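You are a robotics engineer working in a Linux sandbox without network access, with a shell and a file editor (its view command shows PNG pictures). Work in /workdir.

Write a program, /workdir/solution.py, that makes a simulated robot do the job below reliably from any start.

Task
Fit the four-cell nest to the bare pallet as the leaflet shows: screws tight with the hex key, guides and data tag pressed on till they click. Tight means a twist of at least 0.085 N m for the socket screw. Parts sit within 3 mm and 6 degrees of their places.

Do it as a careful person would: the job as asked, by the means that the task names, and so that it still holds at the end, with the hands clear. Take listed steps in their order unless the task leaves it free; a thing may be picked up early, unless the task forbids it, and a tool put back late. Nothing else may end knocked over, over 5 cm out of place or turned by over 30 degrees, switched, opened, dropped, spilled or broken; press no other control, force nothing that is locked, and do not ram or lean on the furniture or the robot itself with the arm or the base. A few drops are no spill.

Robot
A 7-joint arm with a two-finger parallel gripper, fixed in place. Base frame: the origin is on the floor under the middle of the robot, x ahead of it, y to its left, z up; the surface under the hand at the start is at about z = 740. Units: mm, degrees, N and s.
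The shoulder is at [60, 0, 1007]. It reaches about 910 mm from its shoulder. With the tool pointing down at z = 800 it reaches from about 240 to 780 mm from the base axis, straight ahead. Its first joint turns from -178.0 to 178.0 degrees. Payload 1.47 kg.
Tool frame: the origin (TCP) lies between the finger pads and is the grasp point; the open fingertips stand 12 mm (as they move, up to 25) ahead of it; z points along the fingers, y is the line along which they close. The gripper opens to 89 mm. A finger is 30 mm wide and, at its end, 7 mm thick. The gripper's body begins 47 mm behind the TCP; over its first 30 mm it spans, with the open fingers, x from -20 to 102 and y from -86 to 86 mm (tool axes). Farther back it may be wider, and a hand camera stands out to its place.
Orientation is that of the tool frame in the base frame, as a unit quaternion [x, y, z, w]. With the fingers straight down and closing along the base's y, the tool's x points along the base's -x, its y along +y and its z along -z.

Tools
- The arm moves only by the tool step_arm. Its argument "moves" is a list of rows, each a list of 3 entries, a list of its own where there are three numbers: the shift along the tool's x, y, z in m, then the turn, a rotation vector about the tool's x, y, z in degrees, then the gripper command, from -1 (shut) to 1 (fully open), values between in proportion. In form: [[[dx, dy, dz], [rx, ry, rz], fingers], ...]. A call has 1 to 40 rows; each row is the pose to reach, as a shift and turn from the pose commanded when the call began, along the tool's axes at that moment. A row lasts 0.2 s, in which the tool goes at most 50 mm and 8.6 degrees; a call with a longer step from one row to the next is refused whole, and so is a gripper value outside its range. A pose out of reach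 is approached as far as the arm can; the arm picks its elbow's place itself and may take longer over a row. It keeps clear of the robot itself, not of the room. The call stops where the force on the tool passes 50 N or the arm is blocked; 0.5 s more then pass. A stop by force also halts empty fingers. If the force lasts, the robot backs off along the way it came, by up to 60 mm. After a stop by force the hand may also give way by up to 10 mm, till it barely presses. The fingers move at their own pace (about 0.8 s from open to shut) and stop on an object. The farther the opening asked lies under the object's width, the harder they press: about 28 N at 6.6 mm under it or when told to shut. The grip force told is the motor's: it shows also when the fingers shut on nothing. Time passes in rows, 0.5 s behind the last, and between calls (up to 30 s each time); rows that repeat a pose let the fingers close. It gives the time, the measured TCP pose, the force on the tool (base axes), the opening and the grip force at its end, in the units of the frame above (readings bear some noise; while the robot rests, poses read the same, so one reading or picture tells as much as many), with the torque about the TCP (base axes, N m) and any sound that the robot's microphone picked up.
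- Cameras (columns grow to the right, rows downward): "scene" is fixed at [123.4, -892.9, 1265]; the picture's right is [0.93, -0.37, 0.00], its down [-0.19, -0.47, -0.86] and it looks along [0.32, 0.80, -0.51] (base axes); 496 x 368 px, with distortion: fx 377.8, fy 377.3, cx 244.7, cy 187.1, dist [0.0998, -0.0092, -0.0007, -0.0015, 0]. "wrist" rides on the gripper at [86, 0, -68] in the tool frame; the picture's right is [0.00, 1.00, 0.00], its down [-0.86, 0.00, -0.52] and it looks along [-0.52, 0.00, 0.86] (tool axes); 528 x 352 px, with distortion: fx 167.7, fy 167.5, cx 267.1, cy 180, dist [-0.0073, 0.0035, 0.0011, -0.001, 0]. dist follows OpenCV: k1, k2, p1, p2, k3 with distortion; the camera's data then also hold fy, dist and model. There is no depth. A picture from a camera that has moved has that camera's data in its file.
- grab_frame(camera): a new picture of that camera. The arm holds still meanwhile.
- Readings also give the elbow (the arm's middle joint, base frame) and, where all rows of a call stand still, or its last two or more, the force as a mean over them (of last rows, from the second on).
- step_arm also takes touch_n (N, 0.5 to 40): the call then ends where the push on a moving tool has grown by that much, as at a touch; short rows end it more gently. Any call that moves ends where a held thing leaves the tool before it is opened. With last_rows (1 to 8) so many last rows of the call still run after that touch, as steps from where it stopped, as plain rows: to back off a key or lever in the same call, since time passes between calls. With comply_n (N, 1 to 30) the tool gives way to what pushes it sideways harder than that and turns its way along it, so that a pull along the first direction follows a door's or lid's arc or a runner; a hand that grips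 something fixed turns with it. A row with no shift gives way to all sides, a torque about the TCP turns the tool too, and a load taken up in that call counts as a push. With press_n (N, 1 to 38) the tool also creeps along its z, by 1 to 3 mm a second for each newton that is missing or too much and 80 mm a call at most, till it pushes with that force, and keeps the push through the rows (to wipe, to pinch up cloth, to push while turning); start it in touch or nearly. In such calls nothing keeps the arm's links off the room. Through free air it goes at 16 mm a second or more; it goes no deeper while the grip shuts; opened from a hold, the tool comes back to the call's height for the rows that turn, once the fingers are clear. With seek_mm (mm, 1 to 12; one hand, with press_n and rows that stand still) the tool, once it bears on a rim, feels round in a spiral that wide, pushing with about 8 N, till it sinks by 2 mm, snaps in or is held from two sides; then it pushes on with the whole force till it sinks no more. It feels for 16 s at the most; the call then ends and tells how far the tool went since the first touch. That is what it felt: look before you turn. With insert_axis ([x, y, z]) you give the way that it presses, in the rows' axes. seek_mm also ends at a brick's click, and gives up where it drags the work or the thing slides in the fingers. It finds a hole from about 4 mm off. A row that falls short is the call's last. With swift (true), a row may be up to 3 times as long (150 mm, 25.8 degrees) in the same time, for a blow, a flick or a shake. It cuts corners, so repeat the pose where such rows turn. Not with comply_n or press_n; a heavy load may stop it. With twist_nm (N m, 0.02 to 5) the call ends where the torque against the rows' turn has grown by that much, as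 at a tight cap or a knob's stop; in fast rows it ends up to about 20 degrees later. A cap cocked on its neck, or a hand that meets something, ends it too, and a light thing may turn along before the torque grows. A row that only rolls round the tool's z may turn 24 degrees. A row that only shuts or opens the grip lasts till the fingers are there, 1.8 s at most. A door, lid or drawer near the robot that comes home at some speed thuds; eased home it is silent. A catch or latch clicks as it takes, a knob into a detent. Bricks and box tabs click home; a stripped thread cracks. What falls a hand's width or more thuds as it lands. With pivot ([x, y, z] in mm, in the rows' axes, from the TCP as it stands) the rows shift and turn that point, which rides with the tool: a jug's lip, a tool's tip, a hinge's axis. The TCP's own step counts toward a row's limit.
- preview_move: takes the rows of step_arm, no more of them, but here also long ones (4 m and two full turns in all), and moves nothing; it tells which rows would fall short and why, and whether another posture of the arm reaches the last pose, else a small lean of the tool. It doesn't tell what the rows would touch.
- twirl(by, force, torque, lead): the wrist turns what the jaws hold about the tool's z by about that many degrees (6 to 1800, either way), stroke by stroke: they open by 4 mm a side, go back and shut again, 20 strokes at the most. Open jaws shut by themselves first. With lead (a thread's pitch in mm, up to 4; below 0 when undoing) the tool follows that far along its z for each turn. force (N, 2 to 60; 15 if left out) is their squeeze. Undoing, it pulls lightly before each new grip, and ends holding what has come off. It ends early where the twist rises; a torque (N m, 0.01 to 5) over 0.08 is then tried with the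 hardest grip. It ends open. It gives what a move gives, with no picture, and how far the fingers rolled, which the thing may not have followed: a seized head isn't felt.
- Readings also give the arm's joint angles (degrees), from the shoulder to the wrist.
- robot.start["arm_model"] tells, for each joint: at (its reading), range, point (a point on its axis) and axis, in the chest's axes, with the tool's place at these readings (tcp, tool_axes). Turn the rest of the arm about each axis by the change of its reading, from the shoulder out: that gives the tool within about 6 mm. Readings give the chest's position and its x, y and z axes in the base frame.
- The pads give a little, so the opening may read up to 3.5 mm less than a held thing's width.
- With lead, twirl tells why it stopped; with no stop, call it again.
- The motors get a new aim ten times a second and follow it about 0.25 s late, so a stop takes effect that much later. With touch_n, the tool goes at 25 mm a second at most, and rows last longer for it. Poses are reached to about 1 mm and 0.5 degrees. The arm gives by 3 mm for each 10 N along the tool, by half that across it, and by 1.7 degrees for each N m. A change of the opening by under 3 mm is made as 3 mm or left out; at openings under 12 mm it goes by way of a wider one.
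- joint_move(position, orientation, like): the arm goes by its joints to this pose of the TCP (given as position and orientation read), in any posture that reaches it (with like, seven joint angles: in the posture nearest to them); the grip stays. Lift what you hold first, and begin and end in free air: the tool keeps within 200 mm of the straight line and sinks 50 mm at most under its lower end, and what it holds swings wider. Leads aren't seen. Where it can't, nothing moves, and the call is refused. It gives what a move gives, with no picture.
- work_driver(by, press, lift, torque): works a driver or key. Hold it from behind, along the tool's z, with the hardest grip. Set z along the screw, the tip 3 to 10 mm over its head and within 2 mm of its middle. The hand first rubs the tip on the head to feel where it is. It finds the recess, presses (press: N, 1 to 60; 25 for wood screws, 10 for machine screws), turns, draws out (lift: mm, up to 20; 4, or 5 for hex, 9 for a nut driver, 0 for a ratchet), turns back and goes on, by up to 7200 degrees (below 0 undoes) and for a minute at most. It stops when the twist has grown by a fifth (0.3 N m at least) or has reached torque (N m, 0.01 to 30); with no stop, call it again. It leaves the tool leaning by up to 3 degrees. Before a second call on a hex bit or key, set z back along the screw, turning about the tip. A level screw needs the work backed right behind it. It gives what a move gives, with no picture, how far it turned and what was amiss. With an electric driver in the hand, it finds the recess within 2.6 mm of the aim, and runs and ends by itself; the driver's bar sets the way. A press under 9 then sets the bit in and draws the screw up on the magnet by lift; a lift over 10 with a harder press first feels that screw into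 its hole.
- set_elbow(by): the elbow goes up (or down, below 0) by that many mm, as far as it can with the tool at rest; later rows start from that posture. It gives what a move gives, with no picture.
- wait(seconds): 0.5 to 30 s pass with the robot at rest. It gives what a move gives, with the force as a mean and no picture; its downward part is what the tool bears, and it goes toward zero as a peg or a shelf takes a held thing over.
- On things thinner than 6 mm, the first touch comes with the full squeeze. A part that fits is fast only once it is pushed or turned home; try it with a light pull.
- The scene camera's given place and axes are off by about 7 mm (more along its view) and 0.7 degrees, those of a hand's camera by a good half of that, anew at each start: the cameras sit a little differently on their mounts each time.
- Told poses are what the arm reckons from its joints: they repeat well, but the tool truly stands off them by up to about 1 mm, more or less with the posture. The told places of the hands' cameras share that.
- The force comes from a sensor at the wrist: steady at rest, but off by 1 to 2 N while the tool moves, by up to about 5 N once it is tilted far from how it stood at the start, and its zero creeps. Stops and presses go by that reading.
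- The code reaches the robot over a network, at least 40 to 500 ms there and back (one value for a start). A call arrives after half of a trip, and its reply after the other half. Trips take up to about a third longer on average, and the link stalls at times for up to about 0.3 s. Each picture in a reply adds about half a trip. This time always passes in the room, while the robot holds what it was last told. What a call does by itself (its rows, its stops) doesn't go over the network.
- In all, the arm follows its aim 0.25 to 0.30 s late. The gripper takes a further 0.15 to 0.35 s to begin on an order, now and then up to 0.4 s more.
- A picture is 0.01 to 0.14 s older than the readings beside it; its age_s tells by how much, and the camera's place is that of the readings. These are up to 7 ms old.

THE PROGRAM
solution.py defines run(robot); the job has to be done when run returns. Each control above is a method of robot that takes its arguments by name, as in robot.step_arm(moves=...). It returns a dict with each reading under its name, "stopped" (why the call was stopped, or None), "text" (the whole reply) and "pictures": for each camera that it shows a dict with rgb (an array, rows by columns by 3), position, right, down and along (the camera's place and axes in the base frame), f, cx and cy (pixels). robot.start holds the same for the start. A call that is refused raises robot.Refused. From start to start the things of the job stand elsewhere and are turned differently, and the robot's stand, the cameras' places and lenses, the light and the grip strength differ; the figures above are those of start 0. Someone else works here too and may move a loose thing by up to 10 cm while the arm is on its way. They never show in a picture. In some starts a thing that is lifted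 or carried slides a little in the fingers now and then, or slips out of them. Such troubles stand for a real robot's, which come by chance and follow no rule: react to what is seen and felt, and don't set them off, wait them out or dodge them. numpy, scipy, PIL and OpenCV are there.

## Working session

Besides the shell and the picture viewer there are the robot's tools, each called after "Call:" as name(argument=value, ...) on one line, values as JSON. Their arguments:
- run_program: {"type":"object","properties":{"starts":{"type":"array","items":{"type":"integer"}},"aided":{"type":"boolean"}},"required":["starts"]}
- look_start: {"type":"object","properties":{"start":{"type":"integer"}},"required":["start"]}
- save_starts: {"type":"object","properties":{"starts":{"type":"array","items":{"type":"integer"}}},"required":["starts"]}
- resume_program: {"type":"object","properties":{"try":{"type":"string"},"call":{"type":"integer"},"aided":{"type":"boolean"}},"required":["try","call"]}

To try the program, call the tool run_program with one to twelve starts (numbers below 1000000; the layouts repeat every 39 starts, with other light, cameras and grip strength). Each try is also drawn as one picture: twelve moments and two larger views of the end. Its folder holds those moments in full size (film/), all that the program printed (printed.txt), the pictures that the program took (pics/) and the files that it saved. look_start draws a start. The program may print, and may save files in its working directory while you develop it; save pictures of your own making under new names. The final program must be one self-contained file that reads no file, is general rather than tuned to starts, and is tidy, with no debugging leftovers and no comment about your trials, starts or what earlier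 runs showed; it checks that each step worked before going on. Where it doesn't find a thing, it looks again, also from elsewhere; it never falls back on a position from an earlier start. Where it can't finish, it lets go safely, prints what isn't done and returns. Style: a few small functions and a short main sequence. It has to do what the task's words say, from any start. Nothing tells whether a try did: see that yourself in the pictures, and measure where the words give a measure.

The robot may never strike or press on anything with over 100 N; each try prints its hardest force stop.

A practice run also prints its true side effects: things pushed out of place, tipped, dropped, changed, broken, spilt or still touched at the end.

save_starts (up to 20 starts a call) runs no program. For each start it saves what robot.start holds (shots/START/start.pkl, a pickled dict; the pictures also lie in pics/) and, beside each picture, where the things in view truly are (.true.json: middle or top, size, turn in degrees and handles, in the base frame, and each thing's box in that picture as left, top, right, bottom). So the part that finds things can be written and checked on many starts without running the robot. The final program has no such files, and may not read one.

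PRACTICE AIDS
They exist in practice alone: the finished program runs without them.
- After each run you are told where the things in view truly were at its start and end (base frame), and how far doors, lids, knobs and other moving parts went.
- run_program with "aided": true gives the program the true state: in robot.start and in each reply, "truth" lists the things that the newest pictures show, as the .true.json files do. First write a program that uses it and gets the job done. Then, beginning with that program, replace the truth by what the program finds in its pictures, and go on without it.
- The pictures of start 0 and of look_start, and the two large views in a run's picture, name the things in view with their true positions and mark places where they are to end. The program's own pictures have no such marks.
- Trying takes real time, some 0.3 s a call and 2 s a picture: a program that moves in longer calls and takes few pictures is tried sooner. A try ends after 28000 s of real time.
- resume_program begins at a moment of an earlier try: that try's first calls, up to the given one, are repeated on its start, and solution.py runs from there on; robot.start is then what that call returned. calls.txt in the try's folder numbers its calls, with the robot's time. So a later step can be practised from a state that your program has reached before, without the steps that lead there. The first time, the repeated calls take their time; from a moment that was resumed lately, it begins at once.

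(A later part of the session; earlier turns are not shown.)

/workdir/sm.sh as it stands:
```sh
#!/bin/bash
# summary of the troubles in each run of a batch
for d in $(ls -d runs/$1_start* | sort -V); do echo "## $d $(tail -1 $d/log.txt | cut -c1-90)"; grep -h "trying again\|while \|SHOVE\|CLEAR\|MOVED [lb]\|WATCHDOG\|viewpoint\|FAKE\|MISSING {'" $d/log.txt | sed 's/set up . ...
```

Call:
run_program(starts=[31,34,27,30,33,35,36,37,38,12,21,23], aided=true)

```text
start 31: the program ran to its end; ended at 1198 s after 478 calls; force stops 0; side effects: none; picture: runs/038_start31/film.png
truly, at the start (base frame, mm): nest rail middle [171.0, 566.0, 751.0], turned 50.0 degrees; stop post middle [613.0, 103.0, 760.0], turned 165.0 degrees; stop post middle [509.0, -21.0, 756.0], turned -109.0 degrees; nest rail middle [79.0, 689.0, 751.0], turned -173.0 degrees; stop post middle [753.0, 95.0, 756.0], turned -129.0 degrees; stop post middle [704.0, 117.0, 760.0], turned 131.0 degrees; coding peg middle [500.0, 55.0, 759.0], turned -151.0 degrees; side guide middle [231.0, 285.0, 749.0], turned 16.0 degrees; socket screw middle [546.0, 190.0, 746.0], turned 142.0 degrees; socket screw middle [442.0, 86.0, 744.0], turned -69.0 degrees; side guide middle [364.0, 153.0, 749.0], turned -42.0 degrees; socket screw middle [455.0, 27.0, 744.0], turned -34.0 degrees; socket screw middle [401.0, 62.0, 744.0], turned -121.0 degrees; data tag middle [149.0, 376.0, 748.0], turned 106.0 degrees; bare pallet middle [380.0, 387.0, 761.0], turned -45.0 degrees
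truly, at the end (base frame, mm): nest rail middle [412.0, 419.0, 781.0], turned -45.0 degrees; stop post middle [613.0, 103.0, 760.0], turned 165.0 degrees; stop post middle [509.0, -21.0, 756.0], turned -109.0 degrees; nest rail middle [348.0, 355.0, 781.0], turned 135.0 degrees; stop post middle [753.0, 95.0, 756.0], turned -129.0 degrees; stop post middle [704.0, 117.0, 760.0], turned 131.0 degrees; coding peg middle [500.0, 55.0, 759.0], turned -151.0 degrees; side guide middle [231.0, 285.0, 749.0], turned 16.0 degrees; socket screw middle [534.0, 208.0, 744.0], turned -38.0 degrees; socket screw middle [424.0, 279.0, 786.0], turned -46.0 degrees; side guide middle [364.0, 153.0, 749.0], turned -42.0 degrees; socket screw middle [488.0, 342.0, 786.0], turned -62.0 degrees; data tag middle [149.0, 376.0, 748.0], turned 106.0 degrees; hex key middle [677.0, 132.0, 796.0], turned 45.0 degrees; bare pallet middle [380.0, 387.0, 761.0], turned -45.0 degrees; leaflet middle [623.0, 568.0, 873.0], turned -43.0 degrees

start 34: the program ran to its end; ended at 1611 s after 883 calls; force stops 0; side effects: none; picture: runs/038_start34/film.png
truly, at the start (base frame, mm): nest rail middle [299.0, 573.0, 751.0], turned 45.0 degrees; stop post middle [871.0, 250.0, 756.0], turned 1.0 degrees; stop post middle [366.0, 192.0, 756.0], turned 40.0 degrees; nest rail middle [236.0, 650.0, 751.0], turned 43.0 degrees; stop post middle [769.0, -11.0, 748.0], turned 47.0 degrees; stop post middle [724.0, -1.0, 760.0], turned 55.0 degrees; coding peg middle [584.0, 15.0, 759.0], turned -81.0 degrees; side guide middle [335.0, 244.0, 749.0], turned 79.0 degrees; socket screw middle [702.0, 339.0, 744.0], turned 67.0 degrees; socket screw middle [552.0, 70.0,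 744.0], turned -74.0 degrees; side guide middle [468.0, 89.0, 749.0], turned -40.0 degrees; socket screw middle [785.0, 212.0, 744.0], turned -123.0 degrees; socket screw middle [432.0, 147.0, 744.0], turned -57.0 degrees; data tag middle [296.0, 316.0, 748.0], turned -38.0 degrees
truly, at the end (base frame, mm): nest rail middle [518.0, 384.0, 781.0], turned -45.0 degrees; stop post middle [504.0, 270.0, 796.0], turned 41.0 degrees; stop post middle [468.0, 434.0, 796.0], turned 103.0 degrees; nest rail middle [454.0, 320.0, 781.0], turned -45.0 degrees; stop post middle [404.0, 371.0, 796.0], turned -102.0 degrees; stop post middle [568.0, 334.0, 796.0], turned 84.0 degrees; coding peg middle [585.0, 196.0, 777.0], turned -51.0 degrees; side guide middle [425.0, 290.0, 790.0], turned 135.0 degrees; socket screw middle [594.0, 307.0, 781.0], turned 36.0 degrees; side guide middle [547.0, 413.0, 790.0], turned 135.0 degrees; socket screw middle [378.0, 396.0, 781.0], turned 107.0 degrees; socket screw middle [441.0, 460.0, 781.0], turned 45.0 degrees; data tag middle [359.0, 479.0, 778.0], turned 4.0 degrees; bare pallet middle [486.0, 352.0, 761.0], turned -45.0 degrees; leaflet middle [714.0, 548.0, 873.0], turned -34.0 degrees; steel parts dish middle [440.0, 871.0, 761.0], turned -45.0 degrees

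start 27: the program ran to its end; ended at 1381 s after 745 calls; force stops 0; side effects: none; picture: runs/038_start27/film.png
truly, at the start (base frame, mm): nest rail middle [700.0, -69.0, 751.0], turned -47.0 degrees; stop post middle [191.0, -357.0, 756.0], turned -1.0 degrees; stop post middle [240.0, -593.0, 756.0], turned 123.0 degrees; nest rail middle [606.0, -145.0, 751.0], turned 132.0 degrees; stop post middle [197.0, -559.0, 760.0], turned -36.0 degrees; stop post middle [57.0, -446.0, 756.0], turned -65.0 degrees; coding peg middle [74.0, -487.0, 759.0], turned -66.0 degrees; side guide middle [320.0, -175.0, 749.0], turned 43.0 degrees; socket screw middle [144.0, -398.0, 744.0], turned 124.0 degrees; socket screw middle [99.0, -704.0, 746.0], turned -139.0 degrees; side guide middle [389.0, -120.0, 749.0], turned -62.0 degrees; socket screw middle [77.0, -372.0, 744.0], turned 105.0 degrees; socket screw middle [120.0, -769.0, 744.0], turned -125.0 degrees; data tag middle [235.0, -302.0, 748.0], turned -101.0 degrees; bare pallet middle [387.0, -380.0, 761.0], turned -135.0 degrees
truly, at the end (base frame, mm): nest rail middle [419.0, -412.0, 781.0], turned -135.0 degrees; stop post middle [469.0, -362.0, 796.0], turned 58.0 degrees; stop post middle [406.0, -298.0, 796.0], turned 144.0 degrees; nest rail middle [355.0, -348.0, 781.0], turned 45.0 degrees; stop post middle [305.0, -399.0, 796.0], turned -6.0 degrees; stop post middle [369.0, -462.0, 796.0], turned -5.0 degrees; coding peg middle [231.0, -479.0, 777.0], turned -30.0 degrees; side guide middle [448.0, -441.0, 790.0], turned 45.0 degrees; socket screw middle [495.0, -335.0, 781.0], turned -103.0 degrees; side guide middle [326.0, -319.0, 790.0], turned -135.0 degrees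; socket screw middle [342.0, -488.0, 781.0], turned -42.0 degrees; socket screw middle [431.0, -272.0, 781.0], turned 173.0 degrees; data tag middle [514.0, -253.0, 778.0], turned -29.0 degrees; bare pallet middle [387.0, -380.0, 761.0], turned -135.0 degrees; leaflet middle [536.0, -645.0, 873.0], turned -125.0 degrees; steel parts dish middle [906.0, -334.0, 761.0], turned -135.0 degrees

start 30: the program ran to its end; ended at 2047 s after 1128 calls; force stops 0; side effects: none; picture: runs/038_start30/film.png
truly, at the start (base frame, mm): nest rail middle [489.0, 232.0, 751.0], turned -7.0 degrees; stop post middle [432.0, -558.0, 756.0], turned -11.0 degrees; stop post middle [254.0, -385.0, 756.0], turned -149.0 degrees; nest rail middle [472.0, 310.0, 751.0], turned -176.0 degrees; stop post middle [256.0, -217.0, 756.0], turned 87.0 degrees; stop post middle [606.0, -29.0, 756.0], turned -69.0 degrees; coding peg middle [334.0, -440.0, 763.0], turned 109.0 degrees; side guide middle [255.0, -100.0, 749.0], turned 78.0 degrees; socket screw middle [337.0, -302.0, 746.0], turned 66.0 degrees; socket screw middle [254.0, 25.0, 744.0], turned 139.0 degrees; side guide middle [256.0, -318.0, 749.0], turned -82.0 degrees; socket screw middle [530.0, -424.0, 746.0], turned 38.0 degrees; socket screw middle [529.0, -297.0, 744.0], turned 101.0 degrees; data tag middle [261.0, 185.0, 748.0], turned 54.0 degrees; bare pallet middle [442.0, -45.0, 761.0], turned -90.0 degrees; leaflet middle [763.0, -68.0, 873.0], turned -87.0 degrees
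truly, at the end (base frame, mm): nest rail middle [487.0, -45.0, 781.0], turned -90.0 degrees; stop post middle [397.0, -115.0, 796.0], turned 86.0 degrees; stop post middle [487.0, 27.0, 796.0], turned -29.0 degrees; nest rail middle [397.0, -45.0, 781.0], turned 90.0 degrees; stop post middle [397.0, 27.0, 796.0], turned 88.0 degrees; stop post middle [487.0, -115.0, 796.0], turned -65.0 degrees; coding peg middle [402.0, -225.0, 777.0], turned 112.0 degrees; side guide middle [356.0, -45.0, 790.0], turned -90.0 degrees; socket screw middle [487.0, 63.0, 781.0], turned -84.0 degrees; socket screw middle [397.0, -153.0, 781.0], turned 49.0 degrees; side guide middle [529.0, -45.0, 790.0], turned 90.0 degrees; socket screw middle [397.0, 63.0, 781.0], turned 10.0 degrees; socket screw middle [487.0, -153.0, 781.0], turned 3.0 degrees; data tag middle [442.0, 135.0, 778.0], turned 69.0 degrees; bare pallet middle [442.0, -45.0, 761.0], turned -90.0 degrees; leaflet middle [763.0, -68.0, 873.0], turned -87.0 degrees

start 33: the program ran to its end; ended at 1874 s after 799 calls; force stops 0; side effects: none; picture: runs/038_start33/film.png
truly, at the start (base frame, mm): nest rail middle [107.0, 586.0, 751.0], turned 53.0 degrees; stop post middle [436.0, 29.0, 756.0], turned -15.0 degrees; stop post middle [500.0, 49.0, 756.0], turned -173.0 degrees; nest rail middle [114.0, 742.0, 751.0], turned -127.0 degrees; stop post middle [379.0, 171.0, 756.0], turned 152.0 degrees; stop post middle [407.0, 149.0, 756.0], turned -127.0 degrees; coding peg middle [592.0, 144.0, 754.0], turned 140.0 degrees; side guide middle [378.0, 89.0, 749.0], turned -64.0 degrees; socket screw middle [332.0, 182.0, 744.0], turned -67.0 degrees; socket screw middle [257.0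, 204.0, 744.0], turned -69.0 degrees; side guide middle [294.0, 243.0, 749.0], turned -33.0 degrees; socket screw middle [676.0, 388.0, 744.0], turned -133.0 degrees; socket screw middle [684.0, 295.0, 744.0], turned 17.0 degrees; data tag middle [168.0, 339.0, 748.0], turned -159.0 degrees; hex key middle [641.0, 168.0, 796.0], turned 45.0 degrees; bare pallet middle [344.0, 422.0, 761.0], turned -45.0 degrees
truly, at the end (base frame, mm): nest rail middle [377.0, 454.0, 781.0], turned -45.0 degrees; stop post middle [427.0, 404.0, 796.0], turned -164.0 degrees; coding peg middle [773.0, -14.0, 750.0], turned -41.0 degrees; side guide middle [406.0, 483.0, 790.0], turned -45.0 degrees; socket screw middle [453.0, 378.0, 781.0], turned 120.0 degrees; hex key middle [642.0, 168.0, 796.0], turned 45.0 degrees; bridge busbar middle [793.0, -147.0, 750.0], turned -49.0 degrees; prismatic cell middle [877.0, -54.0, 793.0], turned -45.0 degrees; prismatic cell middle [918.0, -95.0, 793.0], turned -45.0 degrees; bridge busbar middle [853.0, -207.0, 750.0], turned -46.0 degrees; prismatic cell middle [959.0, -136.0, 793.0], turned -45.0 degrees; bridge busbar middle [914.0, -267.0, 750.0], turned -43.0 degrees; prismatic cell middle [1000.0, -177.0, 793.0], turned -45.0 degrees

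start 35: the program ran to its end; ended at 1583 s after 790 calls; force stops 0; side effects: none; picture: runs/038_start35/film.png
truly, at the start (base frame, mm): nest rail middle [519.0, 336.0, 751.0], turned 167.0 degrees; stop post middle [726.0, -206.0, 756.0], turned 172.0 degrees; stop post middle [335.0, -325.0, 756.0], turned -60.0 degrees; nest rail middle [553.0, 476.0, 751.0], turned 145.0 degrees; stop post middle [745.0, -315.0, 756.0], turned 19.0 degrees; stop post middle [550.0, -372.0, 760.0], turned -59.0 degrees; coding peg middle [355.0, -246.0, 759.0], turned -118.0 degrees; side guide middle [299.0, 9.0, 749.0], turned 108.0 degrees; socket screw middle [537.0, -203.0, 746.0], turned -149.0 degrees; socket screw middle [301.0, -170.0, 744.0], turned -137.0 degrees; side guide middle [290.0, -239.0, 749.0], turned -56.0 degrees; socket screw middle [465.0, -202.0, 746.0], turned 135.0 degrees; socket screw middle [664.0, -2.0, 744.0], turned -16.0 degrees; data tag middle [288.0, -108.0, 748.0], turned -149.0 degrees; hex key middle [522.0, -335.0, 796.0], turned 0.0 degrees; bare pallet middle [492.0, 55.0, 761.0], turned -90.0 degrees
truly, at the end (base frame, mm): nest rail middle [537.0, 55.0, 781.0], turned 90.0 degrees; stop post middle [447.0, 126.0, 796.0], turned -13.0 degrees; stop post middle [538.0, -15.0, 796.0], turned 29.0 degrees; nest rail middle [447.0, 55.0, 781.0], turned 90.0 degrees; stop post middle [447.0, -16.0, 796.0], turned 102.0 degrees; stop post middle [538.0, 126.0, 796.0], turned 33.0 degrees; coding peg middle [452.0, -125.0, 777.0], turned -110.0 degrees; side guide middle [406.0, 55.0, 790.0], turned 90.0 degrees; socket screw middle [447.0, -53.0, 781.0], turned 11.0 degrees; socket screw middle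 [537.0, 163.0, 781.0], turned 85.0 degrees; side guide middle [579.0, 55.0, 790.0], turned 90.0 degrees; socket screw middle [447.0, 163.0, 781.0], turned -56.0 degrees; socket screw middle [537.0, -53.0, 781.0], turned 72.0 degrees; data tag middle [492.0, 235.0, 778.0], turned -157.0 degrees; bare pallet middle [492.0, 55.0, 761.0], turned -90.0 degrees; leaflet middle [806.0, 69.0, 873.0], turned -97.0 degrees

start 36: the program ran to its end; ended at 1332 s after 742 calls; force stops 0; side effects: none; picture: runs/038_start36/film.png
truly, at the start (base frame, mm): nest rail middle [209.0, 629.0, 751.0], turned 46.0 degrees; stop post middle [414.0, 129.0, 756.0], turned -106.0 degrees; stop post middle [453.0, 98.0, 756.0], turned -65.0 degrees; nest rail middle [21.0, 590.0, 751.0], turned -161.0 degrees; stop post middle [554.0, 41.0, 756.0], turned 122.0 degrees; stop post middle [663.0, 353.0, 756.0], turned -93.0 degrees; coding peg middle [627.0, 14.0, 759.0], turned -19.0 degrees; side guide middle [328.0, 120.0, 749.0], turned -48.0 degrees; socket screw middle [387.0, 67.0, 744.0], turned 146.0 degrees; side guide middle [321.0, 211.0, 749.0], turned 129.0 degrees; data tag middle [110.0, 509.0, 748.0], turned 50.0 degrees
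truly, at the end (base frame, mm): nest rail middle [348.0, 355.0, 781.0], turned -45.0 degrees; stop post middle [399.0, 305.0, 796.0], turned -105.0 degrees; stop post middle [462.0, 368.0, 796.0], turned -63.0 degrees; nest rail middle [412.0, 419.0, 781.0], turned 135.0 degrees; stop post middle [362.0, 469.0, 796.0], turned 124.0 degrees; stop post middle [298.0, 405.0, 796.0], turned -26.0 degrees; coding peg middle [479.0, 231.0, 777.0], turned -16.0 degrees; side guide middle [441.0, 448.0, 790.0], turned 135.0 degrees; socket screw middle [335.0, 495.0, 781.0], turned -87.0 degrees; socket screw middle [424.0, 279.0, 781.0], turned 81.0 degrees; side guide middle [319.0, 326.0, 790.0], turned 135.0 degrees; socket screw middle [272.0, 431.0, 781.0], turned -21.0 degrees; socket screw middle [488.0, 342.0, 781.0], turned -12.0 degrees; data tag middle [253.0, 514.0, 778.0], turned 39.0 degrees; bare pallet middle [380.0, 387.0, 761.0], turned -45.0 degrees; leaflet middle [550.0, 600.0, 873.0], turned -44.0 degrees

start 37: the program ran to its end; ended at 1490 s after 817 calls; force stops 0; side effects: none; picture: runs/038_start37/film.png
truly, at the start (base frame, mm): nest rail middle [452.0, 527.0, 751.0], turned 0.0 degrees; stop post middle [326.0, 196.0, 756.0], turned 157.0 degrees; stop post middle [598.0, -126.0, 756.0], turned 154.0 degrees; nest rail middle [463.0, 647.0, 751.0], turned 35.0 degrees; stop post middle [660.0, 36.0, 756.0], turned -141.0 degrees; stop post middle [624.0, -211.0, 756.0], turned -94.0 degrees; coding peg middle [278.0, 198.0, 759.0], turned 111.0 degrees; side guide middle [308.0, -66.0, 749.0], turned 86.0 degrees; socket screw middle [644.0, 235.0, 744.0], turned -56.0 degrees; socket screw middle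 [637.0, 116.0, 744.0], turned 140.0 degrees; side guide middle [320.0, 49.0, 749.0], turned -60.0 degrees; socket screw middle [491.0, -11.0, 748.0], turned -6.0 degrees; socket screw middle [753.0, -53.0, 744.0], turned 40.0 degrees; data tag middle [301.0, 424.0, 748.0], turned -148.0 degrees
truly, at the end (base frame, mm): nest rail middle [537.0, 256.0, 781.0], turned -90.0 degrees; stop post middle [447.0, 326.0, 796.0], turned 123.0 degrees; stop post middle [537.0, 326.0, 796.0], turned 174.0 degrees; nest rail middle [447.0, 255.0, 781.0], turned -90.0 degrees; stop post middle [537.0, 184.0, 796.0], turned -113.0 degrees; stop post middle [447.0, 184.0, 796.0], turned -7.0 degrees; coding peg middle [452.0, 76.0, 777.0], turned 113.0 degrees; side guide middle [578.0, 255.0, 790.0], turned 90.0 degrees; socket screw middle [537.0, 147.0, 781.0], turned 47.0 degrees; socket screw middle [537.0, 363.0, 781.0], turned 78.0 degrees; side guide middle [405.0, 255.0, 790.0], turned 90.0 degrees; socket screw middle [447.0, 147.0, 781.0], turned 74.0 degrees; socket screw middle [447.0, 363.0, 781.0], turned -91.0 degrees; data tag middle [492.0, 435.0, 778.0], turned -134.0 degrees; bare pallet middle [492.0, 255.0, 761.0], turned -90.0 degrees; leaflet middle [794.0, 322.0, 873.0], turned -83.0 degrees

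start 38: the program ran to its end; ended at 1321 s after 678 calls; force stops 0; side effects: none; picture: runs/038_start38/film.png
truly, at the start (base frame, mm): nest rail middle [502.0, 323.0, 751.0], turned 2.0 degrees; stop post middle [598.0, -198.0, 756.0], turned -136.0 degrees; stop post middle [334.0, -36.0, 756.0], turned 9.0 degrees; nest rail middle [490.0, 417.0, 751.0], turned -5.0 degrees; stop post middle [722.0, -225.0, 756.0], turned 162.0 degrees; stop post middle [418.0, -200.0, 748.0], turned 174.0 degrees; coding peg middle [593.0, -440.0, 759.0], turned 96.0 degrees; side guide middle [312.0, 258.0, 749.0], turned -113.0 degrees; socket screw middle [586.0, -274.0, 746.0], turned 24.0 degrees; socket screw middle [402.0, -424.0, 744.0], turned -106.0 degrees; side guide middle [302.0, -175.0, 749.0], turned 9.0 degrees; socket screw middle [334.0, -355.0, 744.0], turned -128.0 degrees; socket screw middle [464.0, -315.0, 748.0], turned 96.0 degrees; data tag middle [307.0, 29.0, 748.0], turned -45.0 degrees; hex key middle [522.0, -335.0, 796.0], turned 0.0 degrees; bare pallet middle [492.0, 55.0, 761.0], turned -90.0 degrees
truly, at the end (base frame, mm): nest rail middle [447.0, 55.0, 781.0], turned -90.0 degrees; stop post middle [538.0, -16.0, 796.0], turned -138.0 degrees; stop post middle [448.0, -16.0, 796.0], turned 50.0 degrees; nest rail middle [537.0, 56.0, 781.0], turned -90.0 degrees; stop post middle [538.0, 126.0, 796.0], turned -118.0 degrees; stop post middle [448.0, 127.0, 796.0], turned -55.0 degrees; coding peg middle [452.0, -125.0, 777.0], turned 168.0 degrees; side guide middle [406.0, 55.0, 790.0], turned -90.0 degrees; socket screw middle [447.0, -53.0, 781.0], turned 167.0 degrees; socket screw middle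 [537.0, 163.0, 781.0], turned 112.0 degrees; side guide middle [579.0, 55.0, 790.0], turned 90.0 degrees; socket screw middle [447.0, 163.0, 781.0], turned -58.0 degrees; data tag middle [492.0, 235.0, 778.0], turned -45.0 degrees; bare pallet middle [492.0, 55.0, 761.0], turned -90.0 degrees; leaflet middle [807.0, 51.0, 873.0], turned -83.0 degrees; steel parts dish middle [827.0, 455.0, 761.0], turned -90.0 degrees

start 12: the program ran to its end; ended at 1212 s after 505 calls; force stops 0; side effects: none; picture: runs/038_start12/film.png
truly, at the start (base frame, mm): nest rail middle [263.0, 660.0, 751.0], turned -142.0 degrees; stop post middle [552.0, 462.0, 756.0], turned 82.0 degrees; stop post middle [572.0, -9.0, 756.0], turned -136.0 degrees; nest rail middle [72.0, 662.0, 751.0], turned 10.0 degrees; stop post middle [705.0, 272.0, 756.0], turned 129.0 degrees; stop post middle [576.0, 63.0, 760.0], turned 25.0 degrees; coding peg middle [768.0, 157.0, 759.0], turned 90.0 degrees; side guide middle [216.0, 294.0, 749.0], turned 51.0 degrees; socket screw middle [514.0, 188.0, 744.0], turned -33.0 degrees; socket screw middle [387.0, 122.0, 744.0], turned -111.0 degrees; side guide middle [308.0, 209.0, 749.0], turned 98.0 degrees; socket screw middle [482.0, 31.0, 744.0], turned 166.0 degrees; socket screw middle [427.0, 60.0, 744.0], turned -73.0 degrees; data tag middle [79.0, 485.0, 748.0], turned 35.0 degrees; bare pallet middle [380.0, 387.0, 761.0], turned -45.0 degrees
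truly, at the end (base frame, mm): nest rail middle [348.0, 355.0, 781.0], turned 135.0 degrees; stop post middle [552.0, 462.0, 756.0], turned 82.0 degrees; stop post middle [572.0, -9.0, 756.0], turned -136.0 degrees; nest rail middle [412.0, 419.0, 781.0], turned -45.0 degrees; stop post middle [705.0, 272.0, 756.0], turned 129.0 degrees; stop post middle [576.0, 63.0, 760.0], turned 25.0 degrees; coding peg middle [768.0, 157.0, 759.0], turned 90.0 degrees; side guide middle [216.0, 294.0, 749.0], turned 51.0 degrees; socket screw middle [508.0, 182.0, 744.0], turned -33.0 degrees; socket screw middle [335.0, 495.0, 786.0], turned -102.0 degrees; side guide middle [308.0, 209.0, 749.0], turned 98.0 degrees; socket screw middle [488.0, 342.0, 786.0], turned -119.0 degrees; socket screw middle [424.0, 279.0, 786.0], turned -47.0 degrees; data tag middle [79.0, 485.0, 748.0], turned 35.0 degrees; hex key middle [677.0, 132.0, 796.0], turned 45.0 degrees; bare pallet middle [380.0, 387.0, 761.0], turned -45.0 degrees

start 21: the program ran to its end; ended at 1674 s after 587 calls; force stops 0; side effects: none; picture: runs/038_start21/film.png
truly, at the start (base frame, mm): nest rail middle [105.0, 666.0, 751.0], turned -117.0 degrees; stop post middle [424.0, 150.0, 748.0], turned 134.0 degrees; stop post middle [489.0, 228.0, 763.0], turned -168.0 degrees; nest rail middle [10.0, 789.0, 751.0], turned -118.0 degrees; stop post middle [647.0, 330.0, 756.0], turned -131.0 degrees; stop post middle [659.0, 135.0, 756.0], turned -37.0 degrees; coding peg middle [614.0, 95.0, 759.0], turned 18.0 degrees; side guide middle [178.0, 356.0, 760.0], turned -37.0 degrees; socket screw middle [343.0, 192.0, 744.0], turned -72.0 degrees; socket screw middle [575.0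, 207.0, 748.0], turned 49.0 degrees; side guide middle [211.0, 227.0, 749.0], turned -52.0 degrees; socket screw middle [243.0, 293.0, 744.0], turned -155.0 degrees; socket screw middle [294.0, 179.0, 744.0], turned -164.0 degrees; data tag middle [-3.0, 501.0, 748.0], turned 15.0 degrees; bare pallet middle [309.0, 457.0, 761.0], turned -45.0 degrees
truly, at the end (base frame, mm): nest rail middle [341.0, 489.0, 781.0], turned 135.0 degrees; stop post middle [424.0, 150.0, 748.0], turned 134.0 degrees; stop post middle [489.0, 228.0, 763.0], turned -168.0 degrees; nest rail middle [278.0, 426.0, 781.0], turned 135.0 degrees; stop post middle [647.0, 330.0, 756.0], turned -131.0 degrees; stop post middle [659.0, 135.0, 756.0], turned -37.0 degrees; coding peg middle [614.0, 95.0, 759.0], turned 18.0 degrees; side guide middle [178.0, 356.0, 760.0], turned -37.0 degrees; socket screw middle [354.0, 349.0, 786.0], turned -14.0 degrees; socket screw middle [523.0, 166.0, 748.0], turned 144.0 degrees; side guide middle [211.0, 227.0, 749.0], turned -52.0 degrees; socket screw middle [417.0, 413.0, 786.0], turned -118.0 degrees; data tag middle [-3.0, 501.0, 748.0], turned 15.0 degrees; hex key middle [607.0, 204.0, 796.0], turned 45.0 degrees; prismatic cell middle [841.0, -18.0, 793.0], turned -45.0 degrees; bridge busbar middle [758.0, -112.0, 750.0], turned -49.0 degrees

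start 23: the program ran to its end; ended at 1412 s after 768 calls; force stops 0; side effects: none; picture: runs/038_start23/film.png
truly, at the start (base frame, mm): nest rail middle [277.0, 599.0, 751.0], turned 43.0 degrees; stop post middle [658.0, -31.0, 756.0], turned 165.0 degrees; stop post middle [802.0, 277.0, 756.0], turned 144.0 degrees; nest rail middle [189.0, 630.0, 751.0], turned -137.0 degrees; stop post middle [755.0, 303.0, 756.0], turned 141.0 degrees; stop post middle [693.0, 85.0, 760.0], turned 124.0 degrees; coding peg middle [511.0, 105.0, 759.0], turned -139.0 degrees; side guide middle [315.0, 245.0, 749.0], turned -59.0 degrees; socket screw middle [472.0, 136.0, 744.0], turned -126.0 degrees; socket screw middle [513.0, 55.0, 744.0], turned 164.0 degrees; side guide middle [390.0, 157.0, 749.0], turned -41.0 degrees; socket screw middle [455.0, 90.0, 744.0], turned -112.0 degrees; socket screw middle [561.0, 12.0, 744.0], turned -170.0 degrees; data tag middle [192.0, 391.0, 748.0], turned -65.0 degrees; bare pallet middle [450.0, 387.0, 761.0], turned -45.0 degrees; hex key middle [747.0, 132.0, 796.0], turned 45.0 degrees
truly, at the end (base frame, mm): nest rail middle [419.0, 355.0, 781.0], turned -45.0 degrees; stop post middle [533.0, 368.0, 796.0], turned -117.0 degrees; stop post middle [368.0, 405.0, 796.0], turned 143.0 degrees; nest rail middle [482.0, 418.0, 781.0], turned 135.0 degrees; stop post middle [469.0, 305.0, 796.0], turned 175.0 degrees; stop post middle [432.0, 469.0, 796.0], turned -161.0 degrees; coding peg middle [550.0, 232.0, 777.0], turned -126.0 degrees; side guide middle [389.0, 326.0, 790.0], turned 135.0 degrees; socket screw middle [406.0, 495.0, 781.0], turned -84.0 degrees; socket screw middle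 [342.0, 431.0, 781.0], turned 47.0 degrees; side guide middle [512.0, 448.0, 790.0], turned 135.0 degrees; data tag middle [323.0, 514.0, 778.0], turned -83.0 degrees; bare pallet middle [451.0, 387.0, 761.0], turned -45.0 degrees; leaflet middle [647.0, 612.0, 873.0], turned -38.0 degrees; steel parts dish middle [404.0, 907.0, 761.0], turned -45.0 degrees
```

```bash
cd /workdir; cp -r src src_038; ./sm.sh 038 14 2>&1 | cut -c1-220 | head -200
```

```text
## runs/038_start12 [504 1211s] many attempts have failed; not done: fit a screw, tighten a screw, tighten a s
  [157 307s] SHOVE screw [235. -45. -26.] [  8. -26.   0.] True 0 0
  [168 336s] SHOVE screw [235. -46. -26.] [  8. -25.   0.] True 0 0
      x2
  [192 398s] SHOVE screw [235. -46. -26.] [  8. -26.   0.] True 0 0
      x2
  [216 460s] SHOVE screw [235. -46. -26.] [  9. -31.   0.] True 0 0
  [228 491s] SHOVE screw [235. -46. -26.] [  8. -25.   0.] True 0 0
  [240 522s] SHOVE screw [235. -46. -26.] [  8. -26.   0.] True 0 0
      x4
  [288 645s] SHOVE screw [235. -49. -26.] [  8. -25.   0.] True 0 0
      x2
  [312 706s] SHOVE screw [235. -49. -26.] [  8. -26.   0.] True 0 0
  [324 738s] SHOVE screw [236. -53. -26.] [  8. -26.   0.] True 0 0
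  [336 768s] SHOVE screw [235. -53. -26.] [  8. -26.   0.] True 0 0
## runs/038_start21 [585 1672s] many attempts have failed; not done: fit a screw, tighten a screw, tighten a s
  [161 291s] the screw seems to have moved
  [191 340s] SHOVE screw [366.  11. -22.] [  3. -39.   0.] True 0 -55
  [207 393s] SHOVE screw [364.  10. -22.] [  2. -39.   0.] True 0 -55
  [222 439s] SHOVE screw [367.   6. -21.] [  0. -33.   0.] True 0 -40
  [236 483s] SHOVE screw [363.   4. -22.] [  5. -33.   0.] True 0 -40
  [251 526s] SHOVE screw [369.   0. -22.] [  0. -27.   0.] True 0 -40
  [263 567s] SHOVE screw [369.  -1. -21.] [  2. -27.   0.] True 0 -40
  [276 609s] SHOVE screw [366.  -2. -22.] [  1. -27.   0.] True 0 -40
  [289 650s] SHOVE screw [366.  -2. -22.] [  5. -27.   0.] True 0 -40
  [302 692s] SHOVE screw [365.  -3. -22.] [  4. -27.   0.] True 0 -40
  [315 732s] SHOVE screw [366.  -4. -22.] [  5. -27.   0.] True 0 -40
  [328 772s] SHOVE screw [364.  -5. -21.] [  7. -26.   0.] True 0 -40
  [341 810s] SHOVE screw [363.  -4. -22.] [  4. -26.   0.] True 0 -40
  [354 850s] SHOVE screw [361.  -4. -22.] [  4. -27.   0.] True 0 -40
## runs/038_start23 [763 1411s] the nest is fitted
  [137 226s] it slipped out of the fingers
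  [242 408s] the key has shifted in the fingers
      x3
  [556 1073s] the side guide seems to have moved
  [570 1098s] it slipped out of the fingers
## runs/038_start27 [743 1379s] the nest is fitted
  [186 331s] CLEAR hex key [390.  30.  26.]
## runs/038_start30 [1125 2046s] the nest is fitted
  [165 300s] it slipped out of the fingers
  [217 390s] CLEAR hex key [390.  30.  26.]
  [232 425s] it slipped out of the fingers
  [434 794s] the key has shifted in the fingers
      x2
  [507 954s] the key does not stand in its place
  [568 1042s] the hex key does not go in
  [617 1108s] while putting back: the hex key does not go into its hole
      x2
  [754 1354s] the key has shifted in the fingers
  [867 1617s] the side guide does not go in
## runs/038_start31 [477 1197s] many attempts have failed; not done: fit a screw, tighten a screw, tighten a s
  [151 268s] SHOVE screw [257. -22. -23.] [-17.  54.   0.] True 0 0
  [162 306s] SHOVE screw [236. -17. -25.] [ 7. 39.  0.] True 0 0
  [173 338s] SHOVE screw [236. -17. -26.] [ 7. 39.  0.] True 0 0
      x11
  [294 680s] SHOVE screw [236. -17. -26.] [ 7. 38.  0.] True 0 0
      x17
## runs/038_start33 [799 1874s] WATCHDOG
  [280 490s] the key has shifted in the fingers
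  [700 1391s] SHOVE coding peg [371. -22. -16.] [75.  0.  0.] False 0 25
  [720 1438s] it is no longer where it was seen
  [725 1445s] there is no way to take the coding peg
      x13
  [799 1874s] WATCHDOG
## runs/038_start34 [876 1609s] the nest is fitted
  [488 980s] the hex key does not go in
  [537 1048s] while putting back: the hex key does not go into its hole
## runs/038_start35 [786 1581s] the nest is fitted
  [92 176s] it slipped out of the fingers
  [299 597s] the key has shifted in the fingers
      x2
  [640 1314s] it slipped out of the fingers
  [673 1366s] there is no way to take the stop post
  [683 1395s] it is no longer where it was seen
## runs/038_start36 [738 1331s] the nest is fitted
  [65 105s] the rail seems to have moved
  [233 356s] the screw does not go in
  [513 976s] the side guide seems to have moved
## runs/038_start37 [815 1488s] the nest is fitted
  [32 44s] MISSING {'screw': 1}
  [173 280s] it is no longer where it was seen
  [177 293s] SHOVE screw [266.  -1. -22.] [ -8. -74.   0.] True 0 0
  [188 327s] SHOVE screw [264.   6. -21.] [ 1. 39.  0.] True 0 0
  [327 596s] the key has shifted in the fingers
      x3
  [615 1182s] the side guide seems to have moved
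## runs/038_start38 [675 1319s] the nest is fitted
  [321 649s] the key has shifted in the fingers
```

```bash
cd /workdir; cat src/h_planning.py
```

```text
# ---------------------------------------------------------------- planning grasps

LEANS = np.arange(-180, 180, 7.5)
APPROACH = 45.0


class Holds:
    """The ways to pinch a part across one width: tool poses in its frame, by lean and by place on the pads."""

    def __init__(self, width, axes, middle, patch, across, depths, least=0.4, extra=0.0, firm=True, clear_of=None):
        self.width, self.firm = width, firm
        spots = [(s * x, 0, fingertip(width) - depth) for x in across for s in (-1, 1)[x == 0:] for depth in depths]
        self.poses = np.array([[pose(middle) @ axes @ tool_axes(0, lean) @ pose(np.negative(spot)) for spot in spots]
                               for lean in LEANS])
        contact = apply(pose(middle) @ axes, [(x, 0, z) for x in np.linspace(-1, 1, 9) * patch[0]
                                              for z in np.linspace(-1, 1, 9) * patch[1]])
        on_pad = np.einsum('aoij,nj->aoni', inverse(self.poses)[..., :3, :], np.c_[contact, np.ones(len(contact))])
        depth = fingertip(width) - on_pad[..., 2]
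        inset = np.minimum(PAD_HALF_WIDTH - np.abs(on_pad[..., 0]), np.minimum(depth, 36 - depth))
        cover = np.clip(inset / 2.5, 0, 1).mean(-1)
        cover /= cover.max()
        self.costs = np.where(cover >= least, extra + 2.5 * (1 - cover) + np.abs(spots)[:, 0] / 40, np.inf)
        if clear_of is not None:
            self.costs[hand_boxes(width).at(self.poses).gap(clear_of, 3.0) < 3] = np.inf


ACROSS, LENGTHWISE, ENDWISE, REVERSED = np.eye(4), turn(Z * 90), turn(X * 90), turn(Z * 180)


def slanting_holds(length, thickness, depths):
    """Holds at any angle to a lying pin, which swings into line as the fingers shut."""
    return [Holds(length * abs(np.sin(angle)) + thickness * np.cos(angle), turn(X * np.degrees(angle)), (0, 0, 0), (0, 0),
                  (0, 5, 9), depths, extra=7.0, firm=False) for angle in np.radians([*range(-75, -10, 15), *range(15, 91, 15)])]


HOLDS = {
    RAIL: [Holds(28, ACROSS, (x, 0, 0), (20, 11), (0,), (2, 5, 7, 9), 0.5, abs(x) / 25) for x in (0, -25, 25, -50, 50)]
          + [Holds(width, axes, (x, 0, 0), (20, 12), (0,), (-4, -2, 0, 4), 0.3, 3 + abs(x) / 25, False)
             for width, axes in ((28, ACROSS), (22, ENDWISE)) for x in (0, -50, 50)],
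    GUIDE: [Holds(18, ACROSS, (0, 0, -2), (22, 18), (0, 12), (-6, 0, 6, 12), 0.3),
            Holds(64, LENGTHWISE, (0, 0, -2), (9, 18), (0, 6, 11, 16), (-4, 0, 3, 6, 9, 13), 0.25),
            Holds(40, ENDWISE, (0, 0, 0), (22, 5), (0, 12), (2, 6, 12), 0.3, 0.5)],
    TAG: [Holds(32, ACROSS, (0, 0, 0), (0, 7), (0, 6, 9, 11), (3, 4.5, 6, 10, 14)),
          Holds(16, ENDWISE, (0, 0, 0), (10, 10), (0,), (3, 8, 13), 0.3, 0.5)],
    PEG: [Holds(20, ACROSS, (0, 0, 4), (0, 11), (0, 5, 8, 11), (0, 3, 5, 8, 12))] + slanting_holds(38, 18, (3, 6)),
    POST: [Holds(16, ACROSS, (0, 0, 3), (0, 8), (0, 5, 8, 10, 12), (0, 3, 4.5, 6, 9, 12))] + slanting_holds(32, 14, (3, 5)),
    SCREW: [Holds(10, ACROSS, (0, 0, 14), (0, 3), (0, 7, 10, 11, 12, 13), (1.4, 2, 2.6, 3.2, 3.8, 4.4, 6)),
            Holds(10, ACROSS, (0, 0, 2), (0, 4), (0, 7, 11, 13), (1, 1.6, 2.2, 2.8, 3.4), extra=1.5, firm=False),
            Holds(34, ENDWISE, (0, 0, 0), (0, 0), (0, 7, 10, 12, 13), (1, 1.6, 2.2, 2.8, 3.4), extra=1.5, firm=False)]
           + slanting_holds(34, 9, (1.6, 2.4, 3.2)),
    KEY: [Holds(18, axes, (0, 0, 43), (20, 6), (0,), (4, 8, 14), clear_of=SHAFT_END) for axes in (ACROSS, REVERSED)]
         + [Holds(72, axes, (0, 0, 43), (6, 6), (0, 6, 10), (3, 5, 8, 12), 0.4, 0.5, clear_of=SHAFT_END)
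            for axes in (LENGTHWISE, LENGTHWISE @ REVERSED)]
         + [Holds(18, axes, (x, 0, 43), (10, 6), (0,), (2, 5), 0.4, 2.0, False, SHAFT_END)
            for axes in (ENDWISE, ENDWISE @ REVERSED) for x in (-22, 22)]
         + [Holds(5.5, axes, (0, 0, -22), (0, 10), (0,), (2, 8), 0.4, 4.0, False, KEY_HANDLE) for axes in (ACROSS, LENGTHWISE)]}


@dataclass
class Plan:
    """A move of a part with one grasp."""
    cost: float
    width: float
    opening: float
    start: np.ndarray       # poses of the part
    goal: np.ndarray
    hold: np.ndarray        # the tool's pose in the part's frame
    joints: tuple           # postures at the start and the goal
    firm: bool              # whether the hold is good enough for fitting


@dataclass
class Scene:
    """What a plan has to keep clear of."""
    supports: Boxes
    others: Boxes
    failures: list          # tool poses at which something has gone wrong

    def penalty(self, hand, tools):
        """Zero where the hand has room at the tool poses and above them; infinite where it has none."""
        cost = np.full(len(tools), np.inf)
        free = hand.at(tools).gap(self.supports.grown([1.3, 1.3, 0]), 1.0) > 0.3
        if free.any():
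            way = np.array([backed(tools[free], height) for height in (0, 12, 26, APPROACH)])
            gap = np.minimum(hand.at(way).gap(self.others, 6.0).min(0),
                             hand.at(raised(tools[free], 6)).gap(self.supports, 6.0))
            cost[free] = np.where(gap > 1.2, ((6 - gap) / 3.5) ** 2, np.inf)
        failed = np.zeros(len(tools))
        for failure in self.failures:
            parallel = np.einsum('nij,ij->nj', tools[:, :3, :3], failure[:3, :3]).min(1) > 0.92
            failed += parallel & (distance(tools[:, :3, 3], failure[:3, 3]) < 40)
        return np.where(failed < 3, cost + 3 * failed, np.inf)


def alike(kind, T, step=15):
    """The poses that are as good as T for the part. The key is to end turned as it began."""
    if not kind.is_round:
        return np.array([T] if kind is KEY and T[2, 2] > 0.95 else [T, T @ REVERSED])
    level = np.degrees(np.arctan2(T[2, 1], T[2, 0])) if abs(T[2, 2]) < 0.99 else 0
    return np.array([T @ turn(Z * (level + spin)) for spin in range(0, 360, step)])


def postures(model, frames, holds, scene):
    """For each frame and lean: the arm's posture, and a cost that is infinite where there is none."""
    tools = frames[:, None] @ holds.poses[:, holds.costs.min(0).argmin()]
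    tilt = np.degrees(np.arctan2(-tools[..., 2, 0], -tools[..., 2, 2]))
    roll = np.abs(np.degrees(np.arcsin(tools[..., 2, 1].clip(-1, 1))))
    usable = (tilt > -72) & (tilt < 54) & (roll < np.clip(roll.min() + 1, 28, 66))
    joints, cost = np.zeros((*tilt.shape, 7)), np.full(tilt.shape, np.inf)
    if usable.any():
        joints[usable], strain = model.solve(tools[usable])
        clear = model.wrist_boxes(joints[usable]).gap(scene.supports + scene.others) > 5
        cost[usable] = np.where(clear, strain, np.inf) + (tilt[usable] / 55) ** 2 + roll[usable] / 8
    return joints, cost


def out_of_reach(model, tools, joints):
    """Zero where the arm reaches the tool poses and the poses above them, else infinite."""
    strain = model.solve([tools, backed(tools, APPROACH), raised(tools, APPROACH)], np.tile(joints, (3, 1)))[1]
    return np.where(np.isfinite(strain.reshape(3, -1).max(0)), 0, np.inf)


def plan_move(model, kind, starts, goals, scene, firm=True, limit=np.inf):
    """The best move from one of the starts to one of the goals, or None; both are (poses, costs)."""
    best = None
    (starts, start_costs), (goals, goal_costs) = starts, goals
    for holds in HOLDS[kind]:
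        if firm and not holds.firm or holds.costs.min() >= limit:
            continue
        pick_joints, pick_cost = postures(model, starts, holds, scene)
        if not np.isfinite(pick_cost).any():
            continue
        put_joints, put_cost = postures(model, goals, holds, scene)
        pick_cost, put_cost = (pick_cost.T + start_costs).T, (put_cost.T + goal_costs).T
        bounds = holds.costs + (pick_cost.min(0) + put_cost.min(0))[:, None]
        openings = [min(holds.width + extra, FULL_OPENING) for extra in (15, 7)]
        hands = [hand_boxes(holds.width, opening) for opening in openings]
        for lean, spot in zip(*np.unravel_index(np.argsort(bounds, None), bounds.shape)):
            if bounds[lean, spot] >= limit:
                break
            hold = holds.poses[lean, spot]
            i, k = np.flatnonzero(np.isfinite(pick_cost[:, lean])), np.flatnonzero(np.isfinite(put_cost[:, lean]))
            picks = scene.penalty(hands[1], starts[i] @ hold) + 0.7
            if not np.isfinite(picks).any():
                continue
            picks = np.array([scene.penalty(hands[0], starts[i] @ hold), picks])
            puts = scene.penalty(hands[1], goals[k] @ hold) + put_cost[k, lean]
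            swing = np.abs(pick_joints[i, None, lean] - put_joints[k, lean]).max(-1) / 400
            total = holds.costs[lean, spot] + (picks.min(0) + pick_cost[i, lean])[:, None] + puts + swing
            if total.min() < limit:
                total += out_of_reach(model, starts[i] @ hold, pick_joints[i, lean])[:, None]
                total += out_of_reach(model, goals[k] @ hold, put_joints[k, lean])
            a, b = np.unravel_index(total.argmin(), total.shape)
            if total[a, b] < limit:
                limit = total[a, b] - 0.25
                best = Plan(total[a, b], holds.width, openings[picks[:, a].argmin()], starts[i[a]], goals[k[b]], hold,
                            (pick_joints[i[a], lean], put_joints[k[b], lean]), holds.firm)
    return best


# ---------------------------------------------------------------- planning pushes

PUSH_LENGTHS = np.arange(0, 73, 6.0)


@dataclass
class Push:
    """A push with a fingertip, which brings a part out of a nook."""
    cost: float
    opening: float
    start: np.ndarray       # tool poses
    end: np.ndarray
    joints: np.ndarray
    on_top: bool            # the fingertip rests on a lying pin and drags it lengthwise


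def push_worth(model, part, way, scene, nooks):
    """For each length of a push: how much room it wins, away from known nooks; -inf once the part meets something."""
    floor = apply(part.pose, part.kind.points)[:, 2].min()
    walls = (scene.supports + scene.others).above(floor + 1.5)
    shifts = np.array([pose(length * way) for length in PUSH_LENGTHS])
    places = part.place + shifts[:, :3, 3]
    column = sum((part.boxes().at(pose(Z * height)) for height in range(10, 100, 10)), part.boxes())
    room = column.at(shifts).gap(walls, 28.0) - np.maximum(0, distance(places, model.shoulder) - 700) / 2
    room -= sum(np.maximum(0, 20 - distance(places, nook)) for nook in nooks)
    gaps = part.boxes().at(shifts).gap(walls)
    free = (gaps > min(gaps[0], 0.5) - 1) & np.isfinite(scene.supports.top(places + 30 * way))
    worth = room - room[0] + np.minimum(PUSH_LENGTHS, 36) / 10 - PUSH_LENGTHS / 30
    return np.where(np.logical_and.accumulate(free) & (PUSH_LENGTHS > 10), worth, -np.inf)


def push_starts(part, way, opening, turns, on_top):
    """Tool poses with a fingertip behind the part or on top of it, and how badly they bear on it."""
    points, bulk = apply(part.pose, part.kind.points), apply(part.pose, part.kind.solids[0])
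    fingers = np.array(list(itertools.product(np.linspace(-1, 1, 7) * PAD_HALF_WIDTH,
                                              np.outer((-1, 1), (opening / 2, opening / 2 + 7)).ravel(),
                                              fingertip(opening) - np.arange(0, 20, 2.5))))
    aside = np.cross(Z, way)
    bottom, top = points[:, 2].min(), points[:, 2].max()
    heights = {bottom + 1.2: 0}
    if on_top:
        heights = {top: 1}
    elif part.kind is SCREW and part.pose[2, 2] < -0.85:
        heights = {top - 7: 0}
    elif part.kind is SCREW and bulk[:, 2].min() > bottom + 2:
        heights[bulk[:, 2].min() + 1.2] = 0.5
    elif part.kind is not SCREW and top - bottom < 24:
        heights[top - 4] = 3
    aim = bulk.mean(0) if on_top else (part.place + bulk.mean(0)) / 2
    poses, costs = [], []
    for T, height in itertools.product(turns, heights):
        tip = apply(T, fingers)
        lowest = tip[:, 2].min()
        across, along = (tip[tip[:, 2] < lowest + rise] @ axis for axis, rise in
                         zip((aside, way), (0.5, 0.5) if on_top else (5, 9)))
        backs = np.linspace(along.min(), along.max(), 7)[1:-1] if on_top else [along.max() + 2.5 - ((points - aim) @ way).min()]
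        for offset, back in itertools.product(np.linspace(across.min() + 1, across.max() - 1, 5), backs):
            poses.append(pose((*(aim - offset * aside - back * way)[:2], height - lowest)) @ T)
            costs.append(heights[height] + 8 / (2 + max(0, min(offset - across.min(), across.max() - offset))))
    return np.array(poses), np.array(costs)


def plan_push(model, part, yaw, scene, nooks):
    """The push that gives the part most room, or None. Edges near by are taken to run along yaw."""
    sides = yaw + np.arange(0, 360, 22.5)
    ways = [(turn(Z * side)[:3, 0], False) for side in sides]
    if part.kind in (SCREW, POST, PEG) and abs(part.pose[2, 2]) < 0.5:
        ways += [(unit(part.pose[:3, 2] * [s, s, 0]), True) for s in (-1, 1)]
    worths = [push_worth(model, part, way, scene, nooks) + np.random.uniform(-1, 1) for way, _ in ways]
    best, obstacles = Push(np.inf, 0, None, None, None, False), scene.supports + scene.others
    for k in sorted(range(len(ways)), key=lambda k: -worths[k].max()):
        way, on_top = ways[k]
        for opening, rolls in ((0, (0,)), (50, (-16, 16))):
            if 3 - worths[k].max() + opening / 50 >= best.cost:
                break
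            turns = [tool_axes(side, tilt) @ turn(X * roll) for side in sides for tilt in (0, -25, 25, -40, -55) for roll in rolls]
            hand = hand_boxes(opening)
            tools, costs = push_starts(part, way, opening, turns, on_top)
            costs += scene.penalty(hand, tools) + opening / 50 + angle_between(tools[:, :3, 2], -Z) / 25
            tools, costs = tools[np.isfinite(costs)], costs[np.isfinite(costs)]
            if len(tools):
                paths = np.array([pose((length + 3) * way) for length in PUSH_LENGTHS]) @ tools[:, None]
                free = hand.at(paths.reshape(-1, 4, 4)).gap(obstacles.grown([1, 1, 0]), 1.0).reshape(paths.shape[:2]) > 0
                worth = np.where(np.logical_and.accumulate(free, 1), worths[k], -np.inf)
                ends = paths[np.arange(len(paths)), worth.argmax(1)]
                joints, strain = model.solve(backed(tools, APPROACH))
                costs += strain + model.solve(tools, joints)[1] + model.solve(ends, joints)[1] - worth.max(1)
                costs[model.wrist_boxes(joints).gap(obstacles, 80.0) < 10] = np.inf
                i = costs.argmin()
                if costs[i] < best.cost:
                    best = Push(costs[i], opening, tools[i], ends[i], joints[i], on_top)
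    return best if np.isfinite(best.cost) else None
```

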